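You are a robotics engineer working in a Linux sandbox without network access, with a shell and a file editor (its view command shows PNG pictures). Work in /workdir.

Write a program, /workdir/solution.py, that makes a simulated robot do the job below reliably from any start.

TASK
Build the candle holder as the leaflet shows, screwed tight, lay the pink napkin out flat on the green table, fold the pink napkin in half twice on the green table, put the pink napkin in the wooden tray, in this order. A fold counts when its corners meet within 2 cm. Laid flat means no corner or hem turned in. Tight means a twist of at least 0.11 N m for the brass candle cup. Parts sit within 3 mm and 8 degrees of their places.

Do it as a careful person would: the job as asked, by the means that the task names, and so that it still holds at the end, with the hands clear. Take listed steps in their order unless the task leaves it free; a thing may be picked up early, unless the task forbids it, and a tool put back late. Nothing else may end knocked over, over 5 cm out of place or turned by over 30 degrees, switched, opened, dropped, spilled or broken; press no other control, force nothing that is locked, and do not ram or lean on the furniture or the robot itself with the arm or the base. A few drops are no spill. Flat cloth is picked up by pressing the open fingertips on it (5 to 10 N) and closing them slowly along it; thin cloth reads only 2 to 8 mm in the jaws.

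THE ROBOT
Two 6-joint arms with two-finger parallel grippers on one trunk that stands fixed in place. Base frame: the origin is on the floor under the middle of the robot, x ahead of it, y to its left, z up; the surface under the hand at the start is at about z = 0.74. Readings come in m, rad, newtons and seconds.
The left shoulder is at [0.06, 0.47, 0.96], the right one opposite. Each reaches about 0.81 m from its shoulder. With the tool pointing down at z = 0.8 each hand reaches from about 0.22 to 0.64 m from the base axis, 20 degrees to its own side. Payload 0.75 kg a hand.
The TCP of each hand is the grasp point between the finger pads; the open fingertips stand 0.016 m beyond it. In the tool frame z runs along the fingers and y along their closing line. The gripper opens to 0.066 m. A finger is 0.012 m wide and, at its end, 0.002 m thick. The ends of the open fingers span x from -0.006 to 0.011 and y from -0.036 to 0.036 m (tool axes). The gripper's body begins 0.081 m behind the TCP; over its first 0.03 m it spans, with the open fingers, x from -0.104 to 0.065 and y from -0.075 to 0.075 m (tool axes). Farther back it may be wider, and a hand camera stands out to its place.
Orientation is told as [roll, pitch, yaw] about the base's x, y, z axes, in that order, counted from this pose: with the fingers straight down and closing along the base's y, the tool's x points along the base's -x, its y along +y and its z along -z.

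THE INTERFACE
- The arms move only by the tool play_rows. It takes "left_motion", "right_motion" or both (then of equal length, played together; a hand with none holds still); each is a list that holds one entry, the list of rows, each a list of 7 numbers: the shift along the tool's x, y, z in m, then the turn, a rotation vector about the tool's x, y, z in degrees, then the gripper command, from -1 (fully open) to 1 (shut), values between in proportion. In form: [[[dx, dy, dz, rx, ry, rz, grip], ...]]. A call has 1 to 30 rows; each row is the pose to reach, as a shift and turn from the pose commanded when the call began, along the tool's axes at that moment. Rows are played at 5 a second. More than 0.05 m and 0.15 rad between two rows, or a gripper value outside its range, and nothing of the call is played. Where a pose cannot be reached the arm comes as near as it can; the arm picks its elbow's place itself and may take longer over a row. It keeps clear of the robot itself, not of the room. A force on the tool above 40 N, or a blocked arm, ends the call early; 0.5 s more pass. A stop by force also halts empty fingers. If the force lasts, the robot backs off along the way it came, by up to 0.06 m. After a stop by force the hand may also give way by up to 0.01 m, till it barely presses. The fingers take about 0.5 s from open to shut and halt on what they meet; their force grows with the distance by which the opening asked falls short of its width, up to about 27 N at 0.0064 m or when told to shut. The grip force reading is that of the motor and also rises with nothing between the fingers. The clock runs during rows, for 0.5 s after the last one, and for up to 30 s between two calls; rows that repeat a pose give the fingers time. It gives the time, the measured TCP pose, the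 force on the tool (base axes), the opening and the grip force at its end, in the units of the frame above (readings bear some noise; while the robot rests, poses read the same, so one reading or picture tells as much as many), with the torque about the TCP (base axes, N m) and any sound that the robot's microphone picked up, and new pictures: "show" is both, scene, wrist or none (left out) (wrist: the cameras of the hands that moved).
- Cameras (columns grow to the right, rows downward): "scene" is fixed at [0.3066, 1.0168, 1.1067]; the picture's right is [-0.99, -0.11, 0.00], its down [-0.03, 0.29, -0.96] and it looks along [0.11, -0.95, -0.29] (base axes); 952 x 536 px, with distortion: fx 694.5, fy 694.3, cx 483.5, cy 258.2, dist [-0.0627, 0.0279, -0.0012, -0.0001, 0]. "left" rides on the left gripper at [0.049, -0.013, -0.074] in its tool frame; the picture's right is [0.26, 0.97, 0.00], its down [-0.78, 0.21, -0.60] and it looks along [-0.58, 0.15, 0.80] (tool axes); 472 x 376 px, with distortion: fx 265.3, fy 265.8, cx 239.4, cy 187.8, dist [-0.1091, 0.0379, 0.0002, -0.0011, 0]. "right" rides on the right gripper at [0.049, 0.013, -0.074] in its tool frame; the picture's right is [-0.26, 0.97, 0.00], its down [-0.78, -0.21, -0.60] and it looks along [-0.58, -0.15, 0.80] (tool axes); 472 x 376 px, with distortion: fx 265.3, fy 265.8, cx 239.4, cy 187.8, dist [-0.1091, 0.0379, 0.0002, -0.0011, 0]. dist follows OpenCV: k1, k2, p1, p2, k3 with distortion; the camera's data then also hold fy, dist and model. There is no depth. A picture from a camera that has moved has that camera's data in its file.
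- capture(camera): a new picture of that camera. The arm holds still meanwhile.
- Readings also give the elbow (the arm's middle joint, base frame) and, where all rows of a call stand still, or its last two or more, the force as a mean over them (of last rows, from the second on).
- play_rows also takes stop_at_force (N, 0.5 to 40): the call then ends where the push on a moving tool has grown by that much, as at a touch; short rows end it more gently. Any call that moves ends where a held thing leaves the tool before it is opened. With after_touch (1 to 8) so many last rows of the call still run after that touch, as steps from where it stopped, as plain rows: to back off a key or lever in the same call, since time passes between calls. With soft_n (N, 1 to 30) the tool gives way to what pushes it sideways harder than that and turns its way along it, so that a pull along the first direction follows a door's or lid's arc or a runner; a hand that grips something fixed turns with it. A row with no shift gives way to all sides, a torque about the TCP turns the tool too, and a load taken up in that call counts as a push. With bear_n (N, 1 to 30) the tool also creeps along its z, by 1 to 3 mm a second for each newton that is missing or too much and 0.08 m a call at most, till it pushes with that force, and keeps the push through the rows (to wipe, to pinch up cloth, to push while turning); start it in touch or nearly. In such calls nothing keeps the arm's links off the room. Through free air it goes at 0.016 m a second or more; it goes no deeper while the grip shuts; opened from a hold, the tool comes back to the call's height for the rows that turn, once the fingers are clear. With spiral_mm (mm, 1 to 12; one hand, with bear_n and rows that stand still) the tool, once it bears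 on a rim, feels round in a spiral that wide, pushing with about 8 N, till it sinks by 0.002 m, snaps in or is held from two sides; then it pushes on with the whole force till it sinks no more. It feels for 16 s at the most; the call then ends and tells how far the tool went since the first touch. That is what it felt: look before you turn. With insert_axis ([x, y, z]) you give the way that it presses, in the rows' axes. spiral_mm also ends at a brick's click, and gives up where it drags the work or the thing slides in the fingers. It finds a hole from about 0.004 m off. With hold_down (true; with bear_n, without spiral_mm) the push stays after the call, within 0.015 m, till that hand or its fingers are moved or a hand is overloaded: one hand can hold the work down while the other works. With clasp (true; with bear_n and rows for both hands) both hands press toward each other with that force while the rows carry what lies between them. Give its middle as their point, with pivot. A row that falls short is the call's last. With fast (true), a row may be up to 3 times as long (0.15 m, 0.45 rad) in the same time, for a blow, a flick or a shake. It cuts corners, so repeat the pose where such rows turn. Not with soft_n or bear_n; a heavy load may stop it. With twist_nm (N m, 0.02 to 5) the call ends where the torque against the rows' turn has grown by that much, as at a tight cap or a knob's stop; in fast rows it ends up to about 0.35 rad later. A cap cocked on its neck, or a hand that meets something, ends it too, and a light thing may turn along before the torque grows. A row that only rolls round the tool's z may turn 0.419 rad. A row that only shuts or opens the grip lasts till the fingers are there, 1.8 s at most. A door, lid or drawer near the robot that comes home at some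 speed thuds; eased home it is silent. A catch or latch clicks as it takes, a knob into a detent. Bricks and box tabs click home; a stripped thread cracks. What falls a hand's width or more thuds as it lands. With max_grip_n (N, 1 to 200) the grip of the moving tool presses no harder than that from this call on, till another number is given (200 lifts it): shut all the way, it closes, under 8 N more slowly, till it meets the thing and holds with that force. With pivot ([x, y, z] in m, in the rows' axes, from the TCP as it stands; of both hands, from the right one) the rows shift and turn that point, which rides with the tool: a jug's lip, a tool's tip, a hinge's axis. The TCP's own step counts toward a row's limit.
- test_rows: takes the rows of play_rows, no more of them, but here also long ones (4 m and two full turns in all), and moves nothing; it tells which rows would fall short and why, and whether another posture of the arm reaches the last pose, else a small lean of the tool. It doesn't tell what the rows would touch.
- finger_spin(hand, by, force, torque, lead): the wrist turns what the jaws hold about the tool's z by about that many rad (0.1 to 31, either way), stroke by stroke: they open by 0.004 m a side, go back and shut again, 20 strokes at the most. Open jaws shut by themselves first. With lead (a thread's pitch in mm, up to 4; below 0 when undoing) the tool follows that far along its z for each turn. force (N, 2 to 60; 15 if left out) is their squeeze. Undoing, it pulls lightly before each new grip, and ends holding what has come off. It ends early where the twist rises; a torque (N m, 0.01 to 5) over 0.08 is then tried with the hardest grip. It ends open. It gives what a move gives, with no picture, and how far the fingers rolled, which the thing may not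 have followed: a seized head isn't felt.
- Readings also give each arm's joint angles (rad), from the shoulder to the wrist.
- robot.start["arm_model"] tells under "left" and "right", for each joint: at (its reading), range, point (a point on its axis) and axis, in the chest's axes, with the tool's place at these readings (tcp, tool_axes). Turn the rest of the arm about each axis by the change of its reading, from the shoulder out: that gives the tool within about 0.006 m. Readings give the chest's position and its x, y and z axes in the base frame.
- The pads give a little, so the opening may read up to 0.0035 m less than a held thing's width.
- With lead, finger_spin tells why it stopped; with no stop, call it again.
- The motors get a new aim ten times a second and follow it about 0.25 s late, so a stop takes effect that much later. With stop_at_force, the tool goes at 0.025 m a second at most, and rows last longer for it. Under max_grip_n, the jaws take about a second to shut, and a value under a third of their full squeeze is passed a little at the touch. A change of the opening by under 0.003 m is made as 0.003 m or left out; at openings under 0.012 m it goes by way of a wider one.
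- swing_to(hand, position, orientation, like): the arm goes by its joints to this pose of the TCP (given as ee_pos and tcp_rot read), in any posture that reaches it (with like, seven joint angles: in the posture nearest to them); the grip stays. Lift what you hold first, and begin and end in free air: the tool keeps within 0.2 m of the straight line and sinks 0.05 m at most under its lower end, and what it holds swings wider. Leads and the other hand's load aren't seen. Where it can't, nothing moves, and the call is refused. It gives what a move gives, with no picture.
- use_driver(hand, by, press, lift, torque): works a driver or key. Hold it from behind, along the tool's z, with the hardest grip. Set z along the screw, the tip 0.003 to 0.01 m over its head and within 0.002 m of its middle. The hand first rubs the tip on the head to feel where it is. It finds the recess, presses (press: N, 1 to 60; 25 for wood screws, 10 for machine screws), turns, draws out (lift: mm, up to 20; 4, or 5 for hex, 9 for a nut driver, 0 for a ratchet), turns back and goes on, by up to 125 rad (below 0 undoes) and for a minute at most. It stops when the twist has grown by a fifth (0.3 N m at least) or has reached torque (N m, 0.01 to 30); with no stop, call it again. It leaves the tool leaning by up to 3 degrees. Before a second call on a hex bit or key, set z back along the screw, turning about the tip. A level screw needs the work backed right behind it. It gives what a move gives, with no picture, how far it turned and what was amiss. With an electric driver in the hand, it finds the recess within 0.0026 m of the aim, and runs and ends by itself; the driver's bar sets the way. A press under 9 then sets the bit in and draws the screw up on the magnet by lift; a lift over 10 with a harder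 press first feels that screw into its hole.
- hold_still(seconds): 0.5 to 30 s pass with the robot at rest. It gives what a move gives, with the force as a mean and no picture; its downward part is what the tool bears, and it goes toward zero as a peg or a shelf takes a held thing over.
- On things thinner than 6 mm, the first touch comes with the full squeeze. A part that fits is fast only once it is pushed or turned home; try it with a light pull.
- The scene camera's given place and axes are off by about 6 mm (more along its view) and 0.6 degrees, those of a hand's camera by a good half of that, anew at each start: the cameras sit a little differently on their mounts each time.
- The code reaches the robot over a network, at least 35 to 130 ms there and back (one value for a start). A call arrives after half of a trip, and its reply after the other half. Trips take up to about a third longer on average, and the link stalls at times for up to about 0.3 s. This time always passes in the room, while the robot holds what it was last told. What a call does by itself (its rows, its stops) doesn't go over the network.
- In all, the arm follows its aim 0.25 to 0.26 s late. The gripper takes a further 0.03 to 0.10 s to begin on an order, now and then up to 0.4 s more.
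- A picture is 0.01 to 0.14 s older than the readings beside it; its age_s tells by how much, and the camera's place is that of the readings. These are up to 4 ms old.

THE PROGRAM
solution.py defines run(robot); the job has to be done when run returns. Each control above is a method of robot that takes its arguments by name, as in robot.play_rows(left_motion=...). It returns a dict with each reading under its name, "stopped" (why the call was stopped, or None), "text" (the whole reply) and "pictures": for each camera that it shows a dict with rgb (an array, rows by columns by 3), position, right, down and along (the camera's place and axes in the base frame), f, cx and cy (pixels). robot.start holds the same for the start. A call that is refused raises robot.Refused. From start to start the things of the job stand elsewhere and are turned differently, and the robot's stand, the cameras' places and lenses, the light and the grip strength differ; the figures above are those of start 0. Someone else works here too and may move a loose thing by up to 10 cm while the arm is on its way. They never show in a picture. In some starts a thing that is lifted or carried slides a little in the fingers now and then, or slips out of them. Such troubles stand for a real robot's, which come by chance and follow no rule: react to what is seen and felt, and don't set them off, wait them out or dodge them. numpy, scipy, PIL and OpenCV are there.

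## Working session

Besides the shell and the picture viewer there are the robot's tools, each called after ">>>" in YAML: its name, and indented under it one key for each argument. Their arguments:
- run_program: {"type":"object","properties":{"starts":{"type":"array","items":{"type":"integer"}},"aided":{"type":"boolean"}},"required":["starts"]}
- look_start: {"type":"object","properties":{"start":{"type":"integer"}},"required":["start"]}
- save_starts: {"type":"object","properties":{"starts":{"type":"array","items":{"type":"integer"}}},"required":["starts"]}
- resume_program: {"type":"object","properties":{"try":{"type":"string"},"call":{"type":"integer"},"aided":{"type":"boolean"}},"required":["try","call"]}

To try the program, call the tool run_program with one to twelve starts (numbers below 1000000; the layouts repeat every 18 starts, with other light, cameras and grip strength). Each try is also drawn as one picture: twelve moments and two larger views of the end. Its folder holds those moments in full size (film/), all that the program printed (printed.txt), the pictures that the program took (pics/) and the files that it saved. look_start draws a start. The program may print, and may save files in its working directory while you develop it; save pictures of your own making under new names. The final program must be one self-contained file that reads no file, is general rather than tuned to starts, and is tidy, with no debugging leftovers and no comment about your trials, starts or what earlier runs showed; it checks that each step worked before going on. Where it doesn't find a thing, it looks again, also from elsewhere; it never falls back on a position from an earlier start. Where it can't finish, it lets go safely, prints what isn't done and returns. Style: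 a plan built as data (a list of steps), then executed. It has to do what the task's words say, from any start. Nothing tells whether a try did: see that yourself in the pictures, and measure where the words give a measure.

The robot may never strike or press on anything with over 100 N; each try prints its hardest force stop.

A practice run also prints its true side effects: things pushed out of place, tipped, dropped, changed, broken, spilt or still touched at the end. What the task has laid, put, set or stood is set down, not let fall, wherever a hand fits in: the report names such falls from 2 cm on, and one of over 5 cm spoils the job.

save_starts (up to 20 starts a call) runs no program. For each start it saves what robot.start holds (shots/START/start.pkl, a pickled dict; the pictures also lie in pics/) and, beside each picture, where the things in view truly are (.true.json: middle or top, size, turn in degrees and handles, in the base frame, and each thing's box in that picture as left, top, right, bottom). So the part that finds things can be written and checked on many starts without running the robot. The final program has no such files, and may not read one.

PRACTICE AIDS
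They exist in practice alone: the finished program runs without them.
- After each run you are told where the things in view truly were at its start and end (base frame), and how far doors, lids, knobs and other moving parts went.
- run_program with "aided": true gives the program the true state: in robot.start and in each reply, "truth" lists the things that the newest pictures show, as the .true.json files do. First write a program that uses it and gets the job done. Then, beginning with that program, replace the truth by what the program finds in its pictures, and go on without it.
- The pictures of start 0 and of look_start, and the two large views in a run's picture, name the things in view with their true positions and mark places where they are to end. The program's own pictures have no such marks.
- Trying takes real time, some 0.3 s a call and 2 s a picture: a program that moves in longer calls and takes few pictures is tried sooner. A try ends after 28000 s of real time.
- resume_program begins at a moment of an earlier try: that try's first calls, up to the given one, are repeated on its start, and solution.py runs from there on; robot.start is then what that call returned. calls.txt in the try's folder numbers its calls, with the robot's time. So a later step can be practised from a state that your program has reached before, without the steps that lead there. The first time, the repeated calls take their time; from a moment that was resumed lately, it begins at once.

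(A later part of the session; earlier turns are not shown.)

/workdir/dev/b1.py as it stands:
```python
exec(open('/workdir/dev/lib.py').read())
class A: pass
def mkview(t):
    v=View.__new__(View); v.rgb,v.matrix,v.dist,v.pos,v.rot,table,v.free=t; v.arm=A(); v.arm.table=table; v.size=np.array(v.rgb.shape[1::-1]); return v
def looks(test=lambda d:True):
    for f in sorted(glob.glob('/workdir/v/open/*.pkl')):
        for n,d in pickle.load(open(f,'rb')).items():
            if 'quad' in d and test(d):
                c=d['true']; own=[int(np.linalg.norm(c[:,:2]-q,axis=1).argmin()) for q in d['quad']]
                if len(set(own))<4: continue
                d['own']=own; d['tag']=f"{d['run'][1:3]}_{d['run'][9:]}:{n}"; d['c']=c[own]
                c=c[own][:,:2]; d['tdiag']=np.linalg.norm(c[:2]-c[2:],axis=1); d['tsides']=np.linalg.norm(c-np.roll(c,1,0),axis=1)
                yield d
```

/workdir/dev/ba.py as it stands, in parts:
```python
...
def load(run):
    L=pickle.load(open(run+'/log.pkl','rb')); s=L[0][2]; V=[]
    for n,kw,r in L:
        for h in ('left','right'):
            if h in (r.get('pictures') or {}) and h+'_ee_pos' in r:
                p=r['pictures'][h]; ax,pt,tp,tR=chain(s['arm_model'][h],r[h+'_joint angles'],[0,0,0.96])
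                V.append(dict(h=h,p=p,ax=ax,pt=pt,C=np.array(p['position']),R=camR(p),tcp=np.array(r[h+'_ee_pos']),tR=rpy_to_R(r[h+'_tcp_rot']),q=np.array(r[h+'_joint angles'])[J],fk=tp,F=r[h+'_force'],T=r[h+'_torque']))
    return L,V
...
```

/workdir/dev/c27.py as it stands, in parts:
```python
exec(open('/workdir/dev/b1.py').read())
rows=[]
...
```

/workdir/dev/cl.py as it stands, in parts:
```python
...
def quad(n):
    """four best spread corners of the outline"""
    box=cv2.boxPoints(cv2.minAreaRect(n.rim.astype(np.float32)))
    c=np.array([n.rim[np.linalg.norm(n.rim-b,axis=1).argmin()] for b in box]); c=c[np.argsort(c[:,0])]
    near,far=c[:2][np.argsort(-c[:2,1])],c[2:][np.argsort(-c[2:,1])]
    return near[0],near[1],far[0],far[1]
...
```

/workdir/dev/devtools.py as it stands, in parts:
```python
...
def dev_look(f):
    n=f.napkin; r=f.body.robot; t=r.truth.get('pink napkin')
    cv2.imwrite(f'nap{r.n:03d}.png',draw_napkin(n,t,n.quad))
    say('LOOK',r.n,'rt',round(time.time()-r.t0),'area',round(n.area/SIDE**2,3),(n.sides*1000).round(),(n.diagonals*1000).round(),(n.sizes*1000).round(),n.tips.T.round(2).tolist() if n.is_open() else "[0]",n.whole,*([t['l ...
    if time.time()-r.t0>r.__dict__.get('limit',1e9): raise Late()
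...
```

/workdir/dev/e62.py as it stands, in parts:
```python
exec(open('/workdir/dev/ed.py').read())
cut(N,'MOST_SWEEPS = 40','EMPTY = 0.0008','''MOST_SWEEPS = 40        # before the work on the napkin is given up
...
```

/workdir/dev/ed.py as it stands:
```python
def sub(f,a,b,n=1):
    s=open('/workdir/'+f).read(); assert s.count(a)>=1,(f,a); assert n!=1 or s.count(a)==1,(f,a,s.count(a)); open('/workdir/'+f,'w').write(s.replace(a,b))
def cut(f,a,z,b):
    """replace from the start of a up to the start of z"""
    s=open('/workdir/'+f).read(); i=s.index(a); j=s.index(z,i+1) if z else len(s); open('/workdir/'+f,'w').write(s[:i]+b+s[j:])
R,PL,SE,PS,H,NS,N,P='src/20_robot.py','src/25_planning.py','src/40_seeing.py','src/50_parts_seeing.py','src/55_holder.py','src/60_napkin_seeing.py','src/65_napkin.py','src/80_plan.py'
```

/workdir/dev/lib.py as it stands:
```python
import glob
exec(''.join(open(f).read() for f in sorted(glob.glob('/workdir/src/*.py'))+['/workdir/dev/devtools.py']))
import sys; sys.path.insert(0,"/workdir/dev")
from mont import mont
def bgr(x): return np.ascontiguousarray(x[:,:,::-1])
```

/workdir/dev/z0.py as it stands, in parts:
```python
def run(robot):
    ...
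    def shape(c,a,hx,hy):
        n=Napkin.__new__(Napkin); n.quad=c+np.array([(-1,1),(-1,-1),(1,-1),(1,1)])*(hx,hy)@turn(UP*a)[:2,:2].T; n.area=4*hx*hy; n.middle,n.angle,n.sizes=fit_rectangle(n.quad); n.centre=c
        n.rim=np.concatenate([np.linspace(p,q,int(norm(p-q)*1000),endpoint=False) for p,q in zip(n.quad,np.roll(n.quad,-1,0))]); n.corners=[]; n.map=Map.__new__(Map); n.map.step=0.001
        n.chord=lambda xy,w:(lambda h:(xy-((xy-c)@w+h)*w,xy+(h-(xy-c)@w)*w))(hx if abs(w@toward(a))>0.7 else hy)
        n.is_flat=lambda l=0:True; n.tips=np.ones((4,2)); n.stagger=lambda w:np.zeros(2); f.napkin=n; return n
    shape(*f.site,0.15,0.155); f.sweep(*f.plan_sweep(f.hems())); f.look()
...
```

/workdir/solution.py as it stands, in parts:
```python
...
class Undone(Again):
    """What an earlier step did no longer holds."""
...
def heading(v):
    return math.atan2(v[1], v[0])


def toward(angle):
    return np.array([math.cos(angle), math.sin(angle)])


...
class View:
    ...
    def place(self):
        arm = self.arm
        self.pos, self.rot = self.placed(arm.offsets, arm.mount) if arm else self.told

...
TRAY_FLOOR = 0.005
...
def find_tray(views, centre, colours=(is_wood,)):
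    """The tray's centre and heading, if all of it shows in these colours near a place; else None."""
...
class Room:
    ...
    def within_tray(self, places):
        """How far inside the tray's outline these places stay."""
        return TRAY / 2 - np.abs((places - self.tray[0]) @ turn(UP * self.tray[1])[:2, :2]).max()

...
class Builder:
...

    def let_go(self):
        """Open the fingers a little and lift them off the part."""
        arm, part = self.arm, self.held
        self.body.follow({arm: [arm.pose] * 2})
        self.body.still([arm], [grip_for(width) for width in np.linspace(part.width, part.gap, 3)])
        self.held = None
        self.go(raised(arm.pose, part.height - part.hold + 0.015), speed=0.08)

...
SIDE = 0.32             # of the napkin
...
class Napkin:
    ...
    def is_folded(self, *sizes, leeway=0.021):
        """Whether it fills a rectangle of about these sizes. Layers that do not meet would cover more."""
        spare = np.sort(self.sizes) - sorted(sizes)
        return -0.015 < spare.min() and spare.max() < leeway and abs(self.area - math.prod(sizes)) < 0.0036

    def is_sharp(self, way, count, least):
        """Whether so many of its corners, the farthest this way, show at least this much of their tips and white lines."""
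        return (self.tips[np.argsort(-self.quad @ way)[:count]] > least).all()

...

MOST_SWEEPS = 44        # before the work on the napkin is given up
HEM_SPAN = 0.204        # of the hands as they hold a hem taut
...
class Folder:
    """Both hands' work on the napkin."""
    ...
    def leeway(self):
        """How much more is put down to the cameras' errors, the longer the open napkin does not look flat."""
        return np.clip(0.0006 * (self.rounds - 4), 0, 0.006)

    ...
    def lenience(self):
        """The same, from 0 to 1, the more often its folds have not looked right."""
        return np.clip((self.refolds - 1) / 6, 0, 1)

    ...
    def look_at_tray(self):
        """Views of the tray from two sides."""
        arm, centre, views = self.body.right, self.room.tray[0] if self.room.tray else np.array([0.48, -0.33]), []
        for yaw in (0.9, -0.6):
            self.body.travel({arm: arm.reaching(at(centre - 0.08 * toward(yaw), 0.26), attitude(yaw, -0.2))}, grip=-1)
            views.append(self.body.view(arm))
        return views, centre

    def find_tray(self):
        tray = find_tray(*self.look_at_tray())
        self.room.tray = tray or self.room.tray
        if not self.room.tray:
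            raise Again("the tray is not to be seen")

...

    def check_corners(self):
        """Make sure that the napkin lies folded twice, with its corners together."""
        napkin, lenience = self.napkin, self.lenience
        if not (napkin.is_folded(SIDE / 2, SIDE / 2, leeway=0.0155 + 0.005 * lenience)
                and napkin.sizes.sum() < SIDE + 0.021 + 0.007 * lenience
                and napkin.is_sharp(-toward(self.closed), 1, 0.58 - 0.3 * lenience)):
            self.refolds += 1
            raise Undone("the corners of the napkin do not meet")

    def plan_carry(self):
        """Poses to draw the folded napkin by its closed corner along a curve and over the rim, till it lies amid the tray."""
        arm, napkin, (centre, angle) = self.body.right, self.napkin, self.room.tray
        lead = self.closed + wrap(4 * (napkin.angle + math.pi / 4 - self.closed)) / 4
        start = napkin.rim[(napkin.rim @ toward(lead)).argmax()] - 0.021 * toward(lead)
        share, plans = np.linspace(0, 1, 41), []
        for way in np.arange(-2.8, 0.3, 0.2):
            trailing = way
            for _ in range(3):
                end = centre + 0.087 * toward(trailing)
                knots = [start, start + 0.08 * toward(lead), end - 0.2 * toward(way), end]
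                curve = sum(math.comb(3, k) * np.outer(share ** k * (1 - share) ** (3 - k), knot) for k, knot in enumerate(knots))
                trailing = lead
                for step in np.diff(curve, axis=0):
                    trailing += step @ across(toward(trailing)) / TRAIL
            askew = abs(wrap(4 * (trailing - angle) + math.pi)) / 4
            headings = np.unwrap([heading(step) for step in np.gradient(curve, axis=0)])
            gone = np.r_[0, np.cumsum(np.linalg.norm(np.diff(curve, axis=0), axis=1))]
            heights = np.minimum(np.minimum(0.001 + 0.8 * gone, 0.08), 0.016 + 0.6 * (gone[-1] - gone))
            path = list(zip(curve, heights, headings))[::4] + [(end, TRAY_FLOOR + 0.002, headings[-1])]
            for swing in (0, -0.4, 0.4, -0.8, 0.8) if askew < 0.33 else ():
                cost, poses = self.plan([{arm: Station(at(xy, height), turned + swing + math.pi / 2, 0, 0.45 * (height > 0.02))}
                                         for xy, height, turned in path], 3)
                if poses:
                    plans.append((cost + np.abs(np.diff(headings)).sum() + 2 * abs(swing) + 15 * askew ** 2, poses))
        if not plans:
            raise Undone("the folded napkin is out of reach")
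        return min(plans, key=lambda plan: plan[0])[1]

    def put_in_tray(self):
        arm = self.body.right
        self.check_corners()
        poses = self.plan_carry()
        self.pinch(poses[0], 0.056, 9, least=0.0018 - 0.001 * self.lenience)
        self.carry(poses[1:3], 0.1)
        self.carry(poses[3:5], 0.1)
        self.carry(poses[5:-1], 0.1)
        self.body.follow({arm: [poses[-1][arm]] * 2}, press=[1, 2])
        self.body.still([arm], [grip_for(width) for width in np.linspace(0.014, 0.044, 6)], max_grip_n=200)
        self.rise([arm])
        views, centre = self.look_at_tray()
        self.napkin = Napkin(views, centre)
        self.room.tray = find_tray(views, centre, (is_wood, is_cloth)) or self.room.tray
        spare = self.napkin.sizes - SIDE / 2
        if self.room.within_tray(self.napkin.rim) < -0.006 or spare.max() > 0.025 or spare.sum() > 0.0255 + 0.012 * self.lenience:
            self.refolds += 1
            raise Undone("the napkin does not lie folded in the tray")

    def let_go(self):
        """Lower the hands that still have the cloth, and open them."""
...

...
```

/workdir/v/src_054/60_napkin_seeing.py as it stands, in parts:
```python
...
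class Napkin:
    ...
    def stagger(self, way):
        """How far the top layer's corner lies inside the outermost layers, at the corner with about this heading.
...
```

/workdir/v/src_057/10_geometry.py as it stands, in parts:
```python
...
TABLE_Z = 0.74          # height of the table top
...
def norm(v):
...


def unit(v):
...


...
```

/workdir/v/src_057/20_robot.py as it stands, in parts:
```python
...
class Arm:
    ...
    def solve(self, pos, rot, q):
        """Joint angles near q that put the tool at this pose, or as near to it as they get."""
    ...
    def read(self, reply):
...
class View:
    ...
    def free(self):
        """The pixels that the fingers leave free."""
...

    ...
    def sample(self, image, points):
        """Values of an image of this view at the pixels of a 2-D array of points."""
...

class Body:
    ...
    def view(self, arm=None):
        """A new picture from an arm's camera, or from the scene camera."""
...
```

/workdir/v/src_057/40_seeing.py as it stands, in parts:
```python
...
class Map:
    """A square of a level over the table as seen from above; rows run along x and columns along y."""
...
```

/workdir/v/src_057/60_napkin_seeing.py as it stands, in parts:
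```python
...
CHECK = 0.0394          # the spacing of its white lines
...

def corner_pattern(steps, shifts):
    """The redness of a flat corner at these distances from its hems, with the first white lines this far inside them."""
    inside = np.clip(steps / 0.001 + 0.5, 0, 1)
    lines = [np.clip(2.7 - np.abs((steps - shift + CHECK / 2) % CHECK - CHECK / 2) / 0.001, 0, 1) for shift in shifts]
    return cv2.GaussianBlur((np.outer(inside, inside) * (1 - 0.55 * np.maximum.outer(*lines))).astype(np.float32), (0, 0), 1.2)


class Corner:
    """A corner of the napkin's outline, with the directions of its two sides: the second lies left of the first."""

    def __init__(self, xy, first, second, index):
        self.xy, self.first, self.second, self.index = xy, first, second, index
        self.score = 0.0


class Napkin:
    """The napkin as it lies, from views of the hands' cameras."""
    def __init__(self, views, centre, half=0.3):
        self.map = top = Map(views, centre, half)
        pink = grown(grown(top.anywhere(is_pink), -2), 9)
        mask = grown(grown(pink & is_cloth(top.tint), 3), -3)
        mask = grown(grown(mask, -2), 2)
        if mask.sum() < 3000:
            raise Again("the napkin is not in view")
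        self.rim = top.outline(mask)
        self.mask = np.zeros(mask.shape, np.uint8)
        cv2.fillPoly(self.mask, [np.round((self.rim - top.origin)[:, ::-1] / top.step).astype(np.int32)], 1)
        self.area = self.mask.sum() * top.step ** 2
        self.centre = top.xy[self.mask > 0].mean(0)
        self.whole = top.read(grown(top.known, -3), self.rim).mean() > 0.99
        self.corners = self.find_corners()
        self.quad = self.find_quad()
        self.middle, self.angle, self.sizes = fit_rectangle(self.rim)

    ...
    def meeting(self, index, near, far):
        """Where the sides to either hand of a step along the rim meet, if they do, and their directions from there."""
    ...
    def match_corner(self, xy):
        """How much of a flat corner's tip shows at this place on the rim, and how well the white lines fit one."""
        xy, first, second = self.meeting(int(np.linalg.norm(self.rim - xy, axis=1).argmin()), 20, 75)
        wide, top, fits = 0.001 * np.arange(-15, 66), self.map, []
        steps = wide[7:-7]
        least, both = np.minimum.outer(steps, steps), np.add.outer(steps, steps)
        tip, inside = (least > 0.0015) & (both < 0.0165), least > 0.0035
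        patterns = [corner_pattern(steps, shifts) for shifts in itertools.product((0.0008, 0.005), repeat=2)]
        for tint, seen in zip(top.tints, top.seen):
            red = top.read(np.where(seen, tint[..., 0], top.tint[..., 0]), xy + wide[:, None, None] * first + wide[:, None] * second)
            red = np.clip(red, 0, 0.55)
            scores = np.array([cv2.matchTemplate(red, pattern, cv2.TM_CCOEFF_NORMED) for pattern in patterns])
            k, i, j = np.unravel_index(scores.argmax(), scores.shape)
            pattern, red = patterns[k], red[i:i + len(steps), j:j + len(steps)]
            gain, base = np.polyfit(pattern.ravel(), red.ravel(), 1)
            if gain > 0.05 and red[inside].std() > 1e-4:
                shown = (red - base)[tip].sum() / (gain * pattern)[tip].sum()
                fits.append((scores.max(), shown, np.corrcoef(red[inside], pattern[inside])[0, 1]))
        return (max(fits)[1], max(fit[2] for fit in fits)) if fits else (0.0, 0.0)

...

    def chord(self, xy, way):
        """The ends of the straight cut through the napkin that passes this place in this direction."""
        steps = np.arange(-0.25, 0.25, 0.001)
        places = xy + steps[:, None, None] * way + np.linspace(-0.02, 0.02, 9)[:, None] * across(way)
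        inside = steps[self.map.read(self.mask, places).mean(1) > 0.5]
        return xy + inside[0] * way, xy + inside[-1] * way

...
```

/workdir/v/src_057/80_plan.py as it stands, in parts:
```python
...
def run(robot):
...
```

View /workdir/v/a.png

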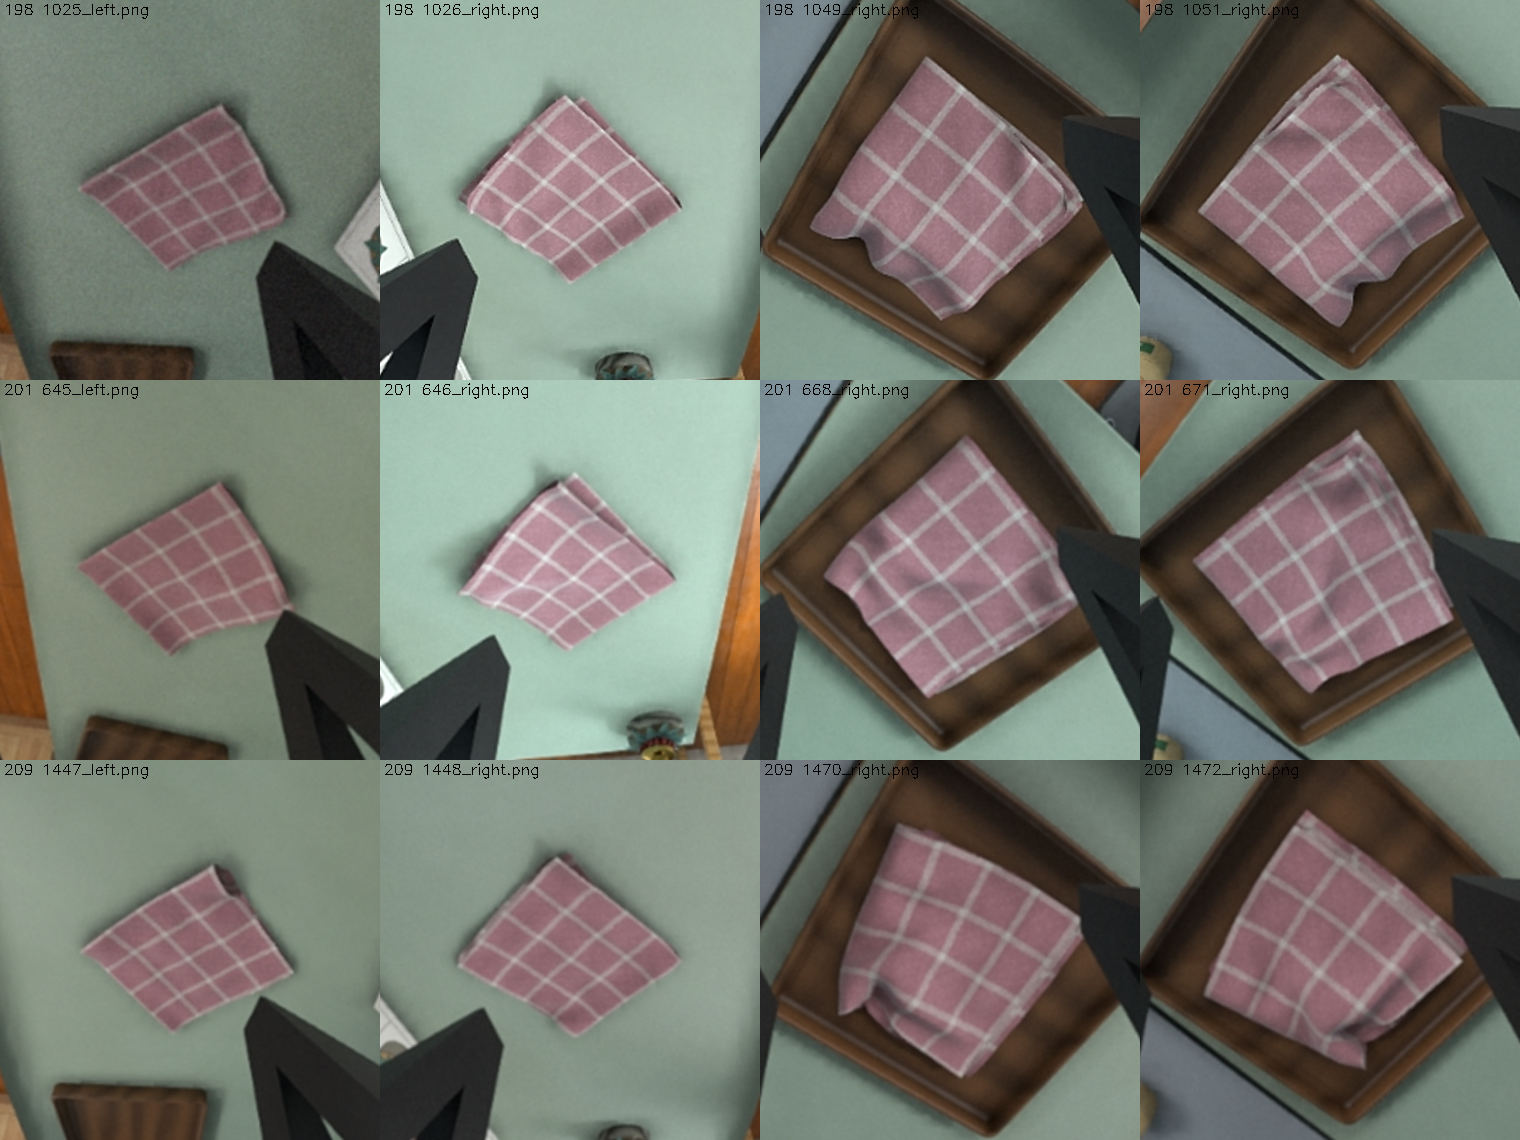

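```bash
cd /workdir; diff <(sed -n '/def onto_line/,/def unpinch/p' v/src_055/65_napkin.py) <(sed -n '/def onto_line/,/def unpinch/p' v/src_057/65_napkin.py) | cut -c1-190; grep -n "INSET =\|SLIDE =\|LEAD =" v/src_055/65_napkin.py v/src_054/65_napkin.py
cat > dev/c31.py <<'EOF'
exec(open('/workdir/dev/b1.py').read())
def top_corner(views, xy, first, second, floor):
    """place and height of the uppermost layer's corner"""
    steps = 0.001*np.arange(-15, 66); inner = steps[15:-20]
    wide = 0.001*np.arange(-22, 72)
    pats = [corner_pattern(0.001*np.arange(0, 48), s) for s in itertools.product((0.0008, 0.005), repeat=2)]
    best = (-1,)
    for h in np.arange(0.0, 0.036, 0.003):
        pts = np.dstack([xy + wide[:, None, None]*first + wide[:, None]*second, np.full((len(wide),)*2, TABLE_Z+floor+h)])
        reds = [np.clip(v.sample(v.tint, pts)[..., 0], 0, 0.55) for v in views]
        sc = np.array([np.mean([cv2.matchTemplate(r, p, cv2.TM_CCOEFF_NORMED) for r in reds], 0) for p in pats])
        k, i, j = np.unravel_index(sc.argmax(), sc.shape)
        if sc.max() > best[0]: best = (sc.max(), h, wide[i], wide[j])
    return best
rows=[]
for f in sorted(glob.glob('v/fold2/05[4-6]*.pkl')):
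    for d in pickle.load(open(f,'rb')):
        c=d['c']; gap=np.linalg.norm(c[:,None]-c[None],axis=2).max()
        if gap>0.04: continue
        V=[mkview(t) for t in d['views']]
        try: n=Napkin(V,np.array([0.46,0.02]) if d['kind']=='F' else np.array([0.5,-0.32]))
        except Exception as e: continue
        q=n.quad[np.linalg.norm(n.quad-c[:,:2].mean(0),axis=1).argmin()]
        xy,a,b=n.meeting(int(np.linalg.norm(n.rim-q,axis=1).argmin()),20,75)
        s,h,u,v=top_corner(V,xy,a,b,0)
        t=c[c[:,2].argmax()]; loc=np.linalg.solve(np.c_[a,b],(c[:,:2]-xy).T).T
        rows.append((d['kind'],c[:,2].max(),f"{d['run'][1:].replace('_start','_'):7}{d['kind']} gap {1000*gap:3.0f} z {(1000*c[:,2]).round()} uv {(1000*loc).round().astype(int).tolist()} | fit {s:.2f} h {1000*h:.0f} uv {1000*u:.0f} {1000*v:.0f}"))
for r in sorted(rows): print(r[2])
EOF
python3 dev/c31.py
```

```text
6c6,7
<         view, xy, way = self.body.view(arm), (pose[0] + TIP * pose[1][:, 2])[:2], unit(pose[1][:2, 1])
---
>         lower_edge = [0.003 - 0.005 * np.clip(pose[1][2, 0] / 0.2, -1, 1), 0, TIP]
>         view, xy, way = self.body.view(arm), (pose[0] + pose[1] @ lower_edge)[:2], unit(pose[1][:2, 1])
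55a57
>         Returns how thick that is before the squeeze.
58d59
<         w0 = [arm.width for arm in poses]
61c62,63
<         body.follow({arm: [pose, pose, raised(pose, 0.002), raised(pose, 0.004)] for arm, pose in poses.items()}, press=[press / 2, press / 4, 0, 0])
---
>         body.follow({arm: [pose, pose, raised(pose, 0.002), raised(pose, 0.004)] for arm, pose in poses.items()},
>                     press=[press / 2, press / 4, 0, 0])
64,66c66,69
<         w1 = [arm.width for arm in poses]
<         body.still(poses, [1, 1], max_grip_n=200 if max(arm.width for arm in poses) < BUNCH else 10)
<         say("W pinch", w0, w1, [arm.width for arm in poses])
---
>         thick = max(arm.width for arm in poses)
>         body.still(poses, [1, 1], max_grip_n=200 if thick < BUNCH else 10)
>         say("W pinch", [thick], [thick], [arm.width for arm in poses])
>         return thick
68c71
<     def pinch(self, poses, gap, press, crease=False):
---
>     def pinch(self, poses, gap, press, crease=False, least=EMPTY):
73c76
<         if min(arm.width for arm in poses) < EMPTY or (crease and max(arm.width for arm in poses) > BUNCH):
---
>         if min(arm.width for arm in poses) < least or (crease and max(arm.width for arm in poses) > BUNCH):
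83c86
<         self.come_down(start, HEM_GAP, 7, {left: HEM_INSET * way, right: -CREASE_INSET * way})
---
>         self.come_down(start, HEM_GAP, 7, {left: HEM_INSET * way, right: -(CREASE_INSET + 0.003 * self.misses) * way})
87a91
>             self.misses = (self.misses + 1) % 4 if right.width <= EMPTY else 0
103c107
<         self.shut({left: end[left]}, 7, True)
---
>         thick = self.shut({left: end[left]}, 7, True)
105c109
<         if min(left.width, right.width) < EMPTY or left.width > BUNCH:
---
>         if min(left.width, right.width) < EMPTY or thick < LAYERS or left.width > BUNCH:
v/src_055/65_napkin.py:13:HEM_INSET = 0.02        # how far inside the hems the second is pinched
v/src_055/65_napkin.py:14:CREASE_INSET = 0.005    # and how far inside the first crease
v/src_055/65_napkin.py:15:SLIDE = 0.06            # how far the napkin slides while it is pinched at its hems
v/src_055/65_napkin.py:16:LEAD = 0.02             # and how far the hand that draws it goes ahead meanwhile
v/src_054/65_napkin.py:13:HEM_INSET = 0.02        # how far inside the hems the second is pinched
54_4   F gap  27 z [1. 1. 1. 1.] uv [[-8, 18], [-6, -4], [-14, 3], [-14, 21]] | fit 0.89 h 0 uv 3 3
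56_30  F gap  10 z [1. 1. 1. 1.] uv [[6, 4], [-3, 9], [0, 3], [-3, -1]] | fit 0.82 h 6 uv 0 6
54_47  F gap  11 z [1. 2. 1. 1.] uv [[5, 1], [-3, -2], [-5, 1], [3, 6]] | fit 0.86 h 3 uv 3 1
55_26  F gap  13 z [2. 1. 1. 1.] uv [[3, 1], [8, 2], [4, 13], [7, 7]] | fit 0.82 h 6 uv 7 5
56_34  F gap  13 z [1. 2. 1. 1.] uv [[5, -8], [-7, -8], [-7, -11], [-4, -4]] | fit 0.85 h 3 uv 3 1
54_112 F gap  18 z [1. 3. 1. 1.] uv [[7, 2], [-4, 6], [-9, 9], [-8, 13]] | fit 0.87 h 3 uv 2 7
54_22  F gap  10 z [1. 3. 2. 1.] uv [[4, -2], [-4, -5], [0, -5], [-6, 1]] | fit 0.90 h 0 uv 3 -2
55_20  F gap  23 z [2. 1. 3. 2.] uv [[5, -11], [13, -9], [5, 7], [-2, 9]] | fit 0.77 h 9 uv 0 8
55_21  F gap  34 z [1. 3. 1. 1.] uv [[18, 6], [9, 7], [2, 12], [30, 30]] | fit 0.86 h 6 uv 4 12
55_27  F gap  28 z [1. 3. 2. 0.] uv [[10, 7], [-5, -1], [-4, -2], [8, 23]] | fit 0.89 h 3 uv 3 -1
55_31  F gap  18 z [1. 3. 1. 1.] uv [[18, 10], [15, -3], [1, 9], [10, 15]] | fit 0.84 h 6 uv 12 7
55_32  F gap   7 z [1. 3. 2. 1.] uv [[5, 6], [0, 5], [3, 9], [-1, 10]] | fit 0.90 h 3 uv 2 5
54_76  F gap  13 z [1. 4. 4. 3.] uv [[3, -1], [-5, -2], [-9, 3], [-7, 3]] | fit 0.88 h 0 uv 2 -2
56_22  F gap   9 z [1. 4. 2. 1.] uv [[2, -8], [-4, -12], [-6, -11], [-5, -7]] | fit 0.81 h 0 uv 3 0
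56_29  F gap  12 z [1. 4. 3. 2.] uv [[5, -5], [-4, 0], [-2, 4], [-2, -3]] | fit 0.90 h 3 uv 3 4
54_11  F gap  22 z [1. 5. 1. 1.] uv [[15, 2], [3, 4], [-5, 9], [2, 9]] | fit 0.68 h 6 uv 0 12
54_130 F gap   8 z [1. 5. 2. 2.] uv [[1, -5], [-5, -10], [-3, -9], [-6, -2]] | fit 0.83 h 0 uv 3 -4
56_29  F gap  16 z [1. 1. 1. 5.] uv [[-3, 3], [4, 6], [12, 5], [3, -4]] | fit 0.87 h 3 uv 10 0
55_18  F gap  12 z [1. 6. 4. 1.] uv [[7, -12], [0, -18], [5, -13], [2, -7]] | fit 0.82 h 0 uv 2 -2
54_58  F gap  24 z [1. 7. 2. 1.] uv [[21, 4], [13, -5], [-1, 6], [-3, 10]] | fit 0.87 h 0 uv 18 -2
55_25  F gap  31 z [8. 1. 3. 1.] uv [[0, 3], [-5, 13], [7, 8], [23, 21]] | fit 0.86 h 6 uv 6 2
56_35  F gap  35 z [2. 9. 8. 1.] uv [[18, 5], [23, -6], [2, 13], [-4, 17]] | fit 0.80 h 6 uv 22 1
56_35  F gap  13 z [ 1. 11. 11.  1.] uv [[5, 0], [3, -7], [-2, -5], [-2, -2]] | fit 0.82 h 6 uv 3 0
56_39  F gap  29 z [13.  1.  1.  3.] uv [[5, 3], [15, 5], [11, 8], [20, 25]] | fit 0.83 h 6 uv 2 2
55_20  T gap  28 z [7. 6. 8. 7.] uv [[4, 11], [12, 7], [11, 31], [-4, 35]] | fit 0.71 h 9 uv 9 21
56_30  T gap  15 z [6. 6. 8. 8.] uv [[-5, 2], [-8, 6], [1, 7], [7, 4]] | fit 0.92 h 3 uv 0 7
56_34  T gap  10 z [6. 8. 6. 6.] uv [[12, 6], [5, 10], [2, 8], [7, 11]] | fit 0.94 h 6 uv 3 8
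55_26  T gap  10 z [9. 8. 6. 6.] uv [[10, -3], [7, 0], [1, 1], [2, -5]] | fit 0.91 h 9 uv 13 7
55_31  T gap  17 z [6. 9. 8. 7.] uv [[-3, 5], [12, 7], [-5, 14], [-3, 8]] | fit 0.90 h 12 uv 13 8
55_32  T gap  35 z [6. 9. 8. 6.] uv [[1, -5], [28, 16], [22, 16], [-3, -3]] | fit 0.72 h 0 uv 24 22
56_22  T gap  10 z [6. 9. 7. 7.] uv [[13, 3], [6, 6], [4, 6], [7, 5]] | fit 0.95 h 3 uv 4 7
56_29  T gap  15 z [6. 9. 8. 7.] uv [[4, -5], [11, 7], [1, 8], [-1, -3]] | fit 0.90 h 9 uv 12 13
56_29  T gap  15 z [7. 7. 6. 9.] uv [[-1, 5], [7, 3], [13, 1], [4, 5]] | fit 0.91 h 12 uv 8 4
55_21  T gap  28 z [ 7. 10.  7.  7.] uv [[2, -3], [19, 2], [-1, 9], [18, 20]] | fit 0.92 h 6 uv 19 8
55_18  T gap  13 z [ 6. 11. 11.  6.] uv [[0, 14], [8, 18], [2, 21], [-4, 19]] | fit 0.92 h 6 uv 9 13
55_27  T gap  11 z [ 6. 11. 11.  6.] uv [[12, 1], [20, 1], [10, 2], [10, 5]] | fit 0.78 h 9 uv 6 8
55_25  T gap  25 z [12.  6.  7.  7.] uv [[2, -2], [-3, 12], [4, 3], [18, 17]] | fit 0.76 h 12 uv 8 4
56_35  T gap  31 z [ 7. 14. 16.  7.] uv [[6, 8], [28, 4], [8, 15], [-1, 14]] | fit 0.82 h 9 uv 24 7
56_35  T gap  15 z [ 7. 14. 17.  8.] uv [[4, 9], [13, 12], [3, 12], [0, 9]] | fit 0.87 h 9 uv 12 8
```

```bash
cd /workdir; cat > dev/e63.py <<'EOF'
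exec(open('/workdir/dev/ed.py').read())
cut(NS,'def corner_pattern(steps, shifts):','class Corner:','''def corner_patterns(steps):
    """The redness of a flat corner at these distances from its hems, for each of the ways its white lines may run."""
    inside = np.clip(steps / 0.001 + 0.5, 0, 1)
    lines = [np.clip(2.7 - np.abs((steps - shift + CHECK / 2) % CHECK - CHECK / 2) / 0.001, 0, 1) for shift in (0.0008, 0.005)]
    return [cv2.GaussianBlur((np.outer(inside, inside) * (1 - 0.55 * np.maximum.outer(a, b))).astype(np.float32), (0, 0), 1.2)
            for a in lines for b in lines]


''')
sub(NS,'patterns = [corner_pattern(steps, shifts) for shifts in itertools.product((0.0008, 0.005), repeat=2)]','patterns = corner_patterns(steps)')
sub(NS,'''        self.map = top = Map(views, centre, half)
''','''        self.views = views
        self.map = top = Map(views, centre, half)
''')
sub(NS,'''    def chord(self, xy, way):''','''    def stagger(self, way, floor=0.0):
        """How far the uppermost layer's corner stands back or up from the tip of the layers that points this way."""
        xy, first, second = self.meeting(int((self.rim @ way).argmax()), 20, 75)
        steps, patterns, fits = 0.001 * np.arange(-22, 64), corner_patterns(0.001 * np.arange(40)), []
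        places = xy + steps[:, None, None] * first + steps[:, None] * second
        for height in np.arange(0, 0.036, 0.002):
            points = np.dstack([places, np.full(places.shape[:2], TABLE_Z + floor + height)])
            reds = np.clip([view.sample(view.tint, points)[..., 0] for view in self.views], 0, 0.55)
            seen = np.array([view.sample(view.free.astype(np.float32), points) > 0.99 for view in self.views])
            reds = np.where(seen, reds, (reds * seen).sum(0) / np.maximum(seen.sum(0), 1)).astype(np.float32)
            scores = np.array([[cv2.matchTemplate(red, pattern, cv2.TM_CCOEFF_NORMED) for red in reds] for pattern in patterns])
            scores = scores.mean(1).max(0)
            i, j = np.unravel_index(scores.argmax(), scores.shape)
            fits.append((scores.max(), norm([steps[i], steps[j], height])))
        return max(fits)[1]

    def chord(self, xy, way):''')
EOF
python3 dev/e63.py
cat > dev/c32.py <<'EOF'
exec(open('/workdir/dev/b1.py').read())
rows=[]
for f in sorted(glob.glob('v/fold2/05[4-6]*.pkl')):
    for d in pickle.load(open(f,'rb')):
        c=d['c']; gap=np.linalg.norm(c[:,None]-c[None],axis=2).max()
        if gap>0.04: continue
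        n=Napkin([mkview(t) for t in d['views']],np.array([0.46,0.02]) if d['kind']=='F' else np.array([0.5,-0.32]))
        rows.append((d['kind'],round(1000*gap),round(1000*n.stagger(unit(c[:,:2].mean(0)-n.centre),0.005*(d['kind']=='T')),1)))
for k in 'FT': print(k,[r[1:] for r in sorted(rows) if r[0]==k])
rows=[]
for f in sorted(glob.glob('v/fold1/05[4-6]*.pkl')):
    for d in pickle.load(open(f,'rb')):
        c=d['c']
        if c[:,2].max()<0.009: continue
        n=Napkin([mkview(t) for t in d['views']],np.array([0.455,0.07])); p=c[c[:,2].argmax()]
        rows.append((round(1000*p[2]),round(1000*n.stagger(unit(p[:2]-n.centre)),1)))
print('H z,est',sorted(rows))
EOF
python3 dev/c32.py
cat > dev/c33.py <<'EOF'
import cv2,glob,numpy as np,sys,json
P=sorted(glob.glob(f'runs/057_start{sys.argv[1]}/pics/*.png'),key=lambda p:int(p.split('/')[-1].split('_')[0]))
P=[p for p in P if p.endswith('right.png')][-int(sys.argv[2]):]; ims=[]
for p in P:
    c=json.load(open(p[:-4]+'.json')); g=np.arange(0.24,-0.24,-0.0025)
    X=np.dstack([0.49+g[:,None]+0*g,0*g[:,None]+g,np.full((len(g),)*2,0.74)])-c['position']
    z=X@c['along']; x=X@c['right']/z; y=X@c['down']/z; r=x*x+y*y; k=1-0.109*r+0.038*r*r
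    im=cv2.remap(cv2.imread(p),(c['cx']+c['f']*x*k).astype('f4'),(c['cy']+c['f']*y*k).astype('f4'),1)
    cv2.putText(im,p.split('/')[-1][:4],(2,12),0,0.4,(0,0,0),1); ims.append(im)
cv2.imwrite('v/a.png',np.vstack([np.hstack(ims[i:i+8]) for i in range(0,len(ims),8)]))
EOF
python3 dev/c33.py 208 48
```

```text
F [(7, 5.7), (8, 5.0), (9, 5.0), (10, 2.8), (10, 6.8), (11, 3.0), (12, 3.0), (12, 7.1), (13, 2.2), (13, 2.8), (13, 6.7), (13, 8.5), (16, 11.7), (18, 7.5), (18, 14.7), (22, 9.0), (23, 9.0), (24, 18.1), (27, 2.8), (28, 3.0), (29, 9.1), (31, 11.0), (34, 9.4), (35, 23.8)]
T [(10, 8.1), (10, 8.5), (10, 14.6), (11, 11.6), (13, 12.7), (15, 7.0), (15, 9.0), (15, 12.2), (15, 13.5), (17, 18.5), (25, 11.2), (28, 17.1), (28, 19.9), (31, 22.0), (35, 32.6)]
H z,est [(9, 4.2), (9, 6.1), (9, 7.5), (9, 12.4), (10, 2.2), (10, 2.2), (10, 3.2), (10, 3.6), (10, 4.1), (10, 5.0), (11, 10.7), (12, 10.0), (13, 6.3), (15, 6.7), (18, 5.5)]
```

View /workdir/v/a.png

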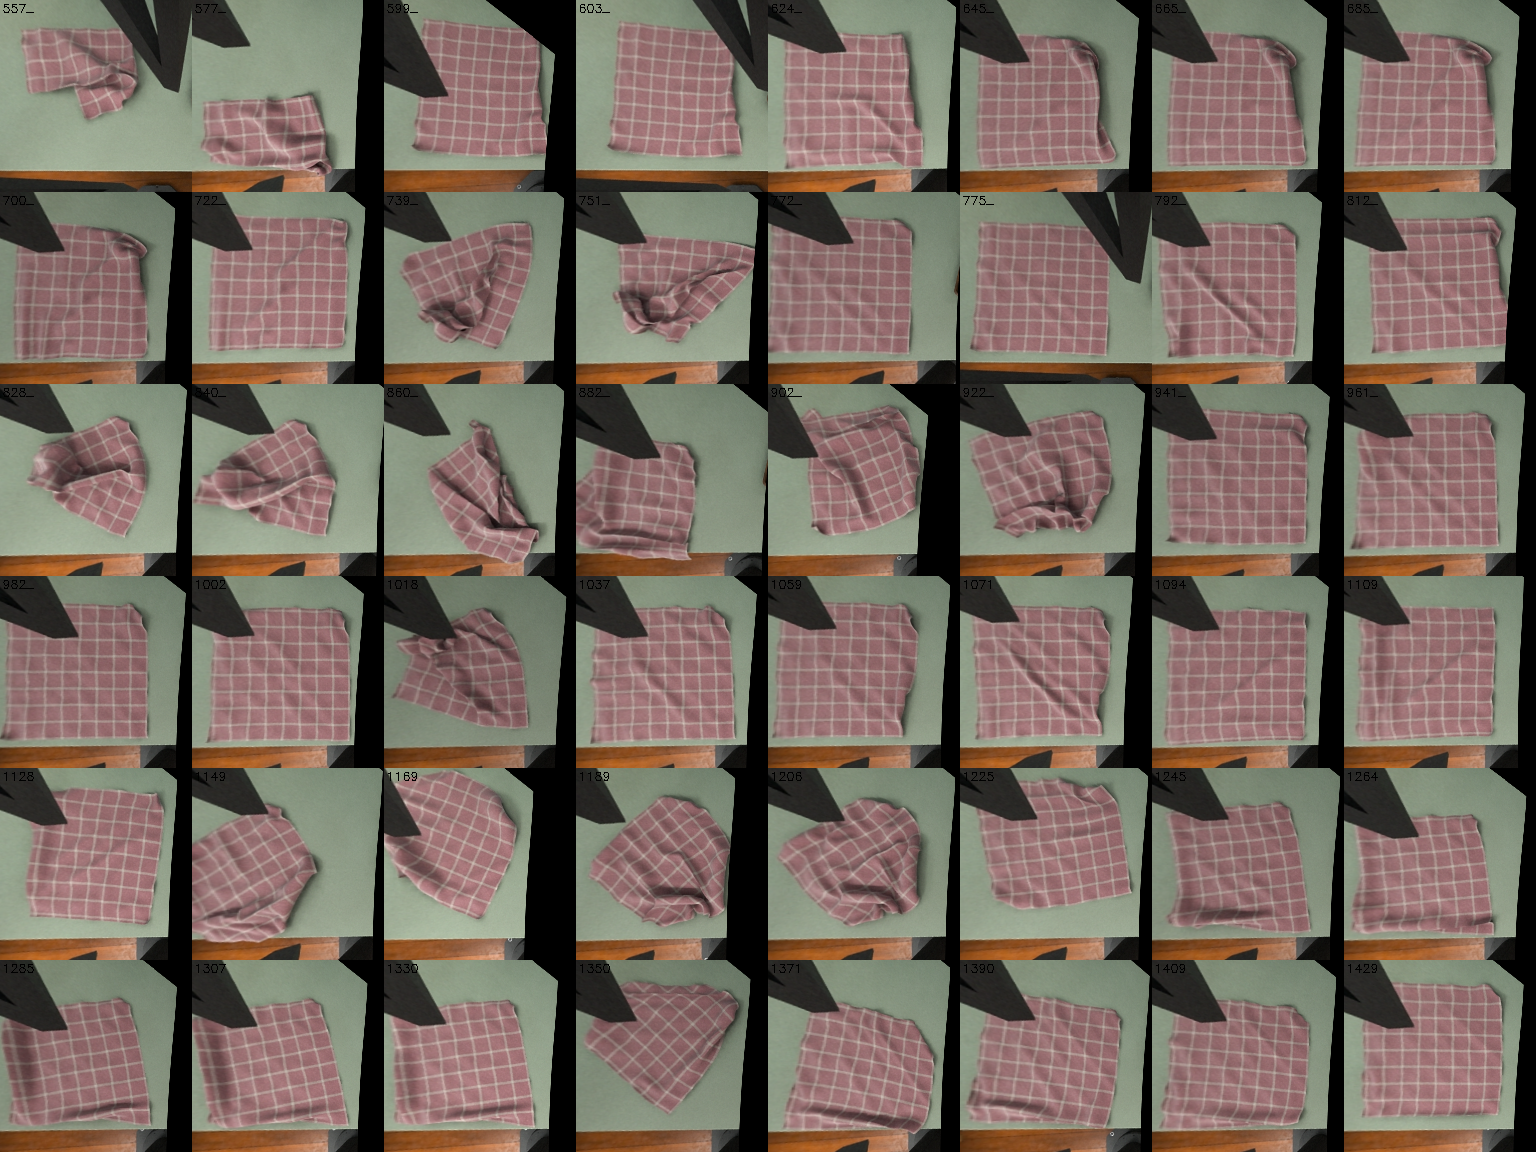

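```bash
cd /workdir; cat > dev/e64.py <<'EOF'
exec(open('/workdir/dev/ed.py').read())
sub(N,'np.clip(0.0006 * (self.rounds - 4), 0, 0.006)','np.clip(0.0004 * (self.rounds - 5), 0, 0.006)')
sub(N,'np.clip((self.refolds - 1) / 6, 0, 1)','np.clip((self.refolds - 3) / 8, 0, 1)')
cut(N,'    def check_corners(self):','    def plan_carry(self):','''    def check_corners(self):
        """Make sure that the napkin lies folded twice, with its corners together."""
        napkin, lenience, way = self.napkin, self.lenience, -toward(self.closed)
        if not (napkin.is_folded(SIDE / 2, SIDE / 2, leeway=0.0155 + 0.005 * lenience)
                and napkin.sizes.sum() < SIDE + 0.021 + 0.007 * lenience
                and napkin.is_sharp(way, 1, 0.58 - 0.3 * lenience) and napkin.stagger(way) < 0.015 + 0.005 * lenience):
            self.refolds += 1
            raise Undone("the corners of the napkin do not meet")

''')
cut(N,'''        views, centre = self.look_at_tray()
        self.napkin = Napkin(views, centre)''','    def let_go(self):','''        self.check_tray(poses[-1][arm][0][:2])

    def check_tray(self, closed):
        """Make sure that the napkin lies in the tray and is still folded, with its closed corner about at this place."""
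        views, centre = self.look_at_tray()
        self.napkin = napkin = Napkin(views, centre)
        self.room.tray = find_tray(views, centre, (is_wood, is_cloth)) or self.room.tray
        dev_look(self)
        spare, lenience = napkin.sizes - SIDE / 2, self.lenience
        if (self.room.within_tray(napkin.rim) < -0.006 or spare.max() > 0.025 or spare.sum() > 0.0255 + 0.012 * lenience
                or napkin.stagger(unit(napkin.centre - closed), TRAY_FLOOR) > 0.018 + 0.005 * lenience):
            self.refolds += 1
            raise Undone("the napkin does not lie folded in the tray")

''')
sub(N,'MOST_SWEEPS = 44 ','MOST_SWEEPS = 21 ')
EOF
python3 dev/e64.py; sed -i 's/n.tips=np.ones((4,2));/n.tips=np.ones((4,2));/; s/n.stagger=lambda w:np.zeros(2)/n.stagger=lambda w:0/' dev/z0.py
python3 dev/strip.py > solution.py; python3 dev/unused.py solution.py; sed -n '/def put_in_tray/,/def let_go/p' solution.py
cat > dev/c34.py <<'EOF'
exec(open('/workdir/dev/b1.py').read())
class Rm(Room):
    def __init__(s): pass
for kind in 'FT':
  rows=[]
  for f in sorted(glob.glob('v/fold2/05[4-6]*.pkl')):
    for d in pickle.load(open(f,'rb')):
        if d['kind']!=kind: continue
        c=d['c']; gap=np.linalg.norm(c[:,None]-c[None],axis=2).max(); V=[mkview(t) for t in d['views']]
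        n=Napkin(V,np.array([0.46,0.02]) if kind=='F' else np.array([0.5,-0.32]))
        F=Folder(None,Rm()); F.napkin=n; F.closed=heading(n.centre-c[:,:2].mean(0)); F.room.tray=(n.centre,n.angle); F.look_at_tray=lambda:(V,n.centre); dev_look=lambda f:0
        try: F.check_corners() if kind=='F' else F.check_tray(n.centre+0.09*toward(F.closed+0.25)); r='Y'
        except Undone: r='-'
        rows.append((round(gap*1000),r))
  print(kind,*[f'{g}{r}' for g,r in sorted(rows)])
EOF
python3 dev/c34.py; cp -r src v/src_058; cp solution.py v/final_058.py; sed 's/^MOST_SWEEPS = 21  /MOST_SWEEPS = 120 /' solution.py > v/final_120.py; diff solution.py v/final_120.py
```

```text
unused def run
undefined set()
long lines []
    def put_in_tray(self):
        arm = self.body.right
        self.check_corners()
        poses = self.plan_carry()
        self.pinch(poses[0], 0.056, 9, least=0.0018 - 0.001 * self.lenience)
        self.carry(poses[1:3], 0.1)
        self.carry(poses[3:5], 0.1)
        self.carry(poses[5:-1], 0.1)
        self.body.follow({arm: [poses[-1][arm]] * 2}, press=[1, 2])
        self.body.still([arm], [grip_for(width) for width in np.linspace(0.014, 0.044, 6)], max_grip_n=200)
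        self.rise([arm])
        self.check_tray(poses[-1][arm][0][:2])

    def check_tray(self, closed):
        """Make sure that the napkin lies in the tray and is still folded, with its closed corner about at this place."""
        views, centre = self.look_at_tray()
        self.napkin = napkin = Napkin(views, centre)
        self.room.tray = find_tray(views, centre, (is_wood, is_cloth)) or self.room.tray
        spare, lenience = napkin.sizes - SIDE / 2, self.lenience
        if (self.room.within_tray(napkin.rim) < -0.006 or spare.max() > 0.025 or spare.sum() > 0.0255 + 0.012 * lenience
                or napkin.stagger(unit(napkin.centre - closed), TRAY_FLOOR) > 0.018 + 0.005 * lenience):
            self.refolds += 1
            raise Undone("the napkin does not lie folded in the tray")

    def let_go(self):
F 7Y 8Y 9Y 10Y 10Y 11Y 12Y 12Y 13Y 13Y 13Y 13Y 16Y 18- 18Y 22- 23Y 24- 27- 28Y 29Y 31Y 34Y 35- 48- 57- 115- 117- 121- 127- 156-
T 10Y 10Y 10Y 11Y 13Y 15Y 15Y 15Y 15Y 17- 25Y 28- 28Y 31- 35-
1933c1933
< MOST_SWEEPS = 21        # before the work on the napkin is given up
---
> MOST_SWEEPS = 120       # before the work on the napkin is given up
```

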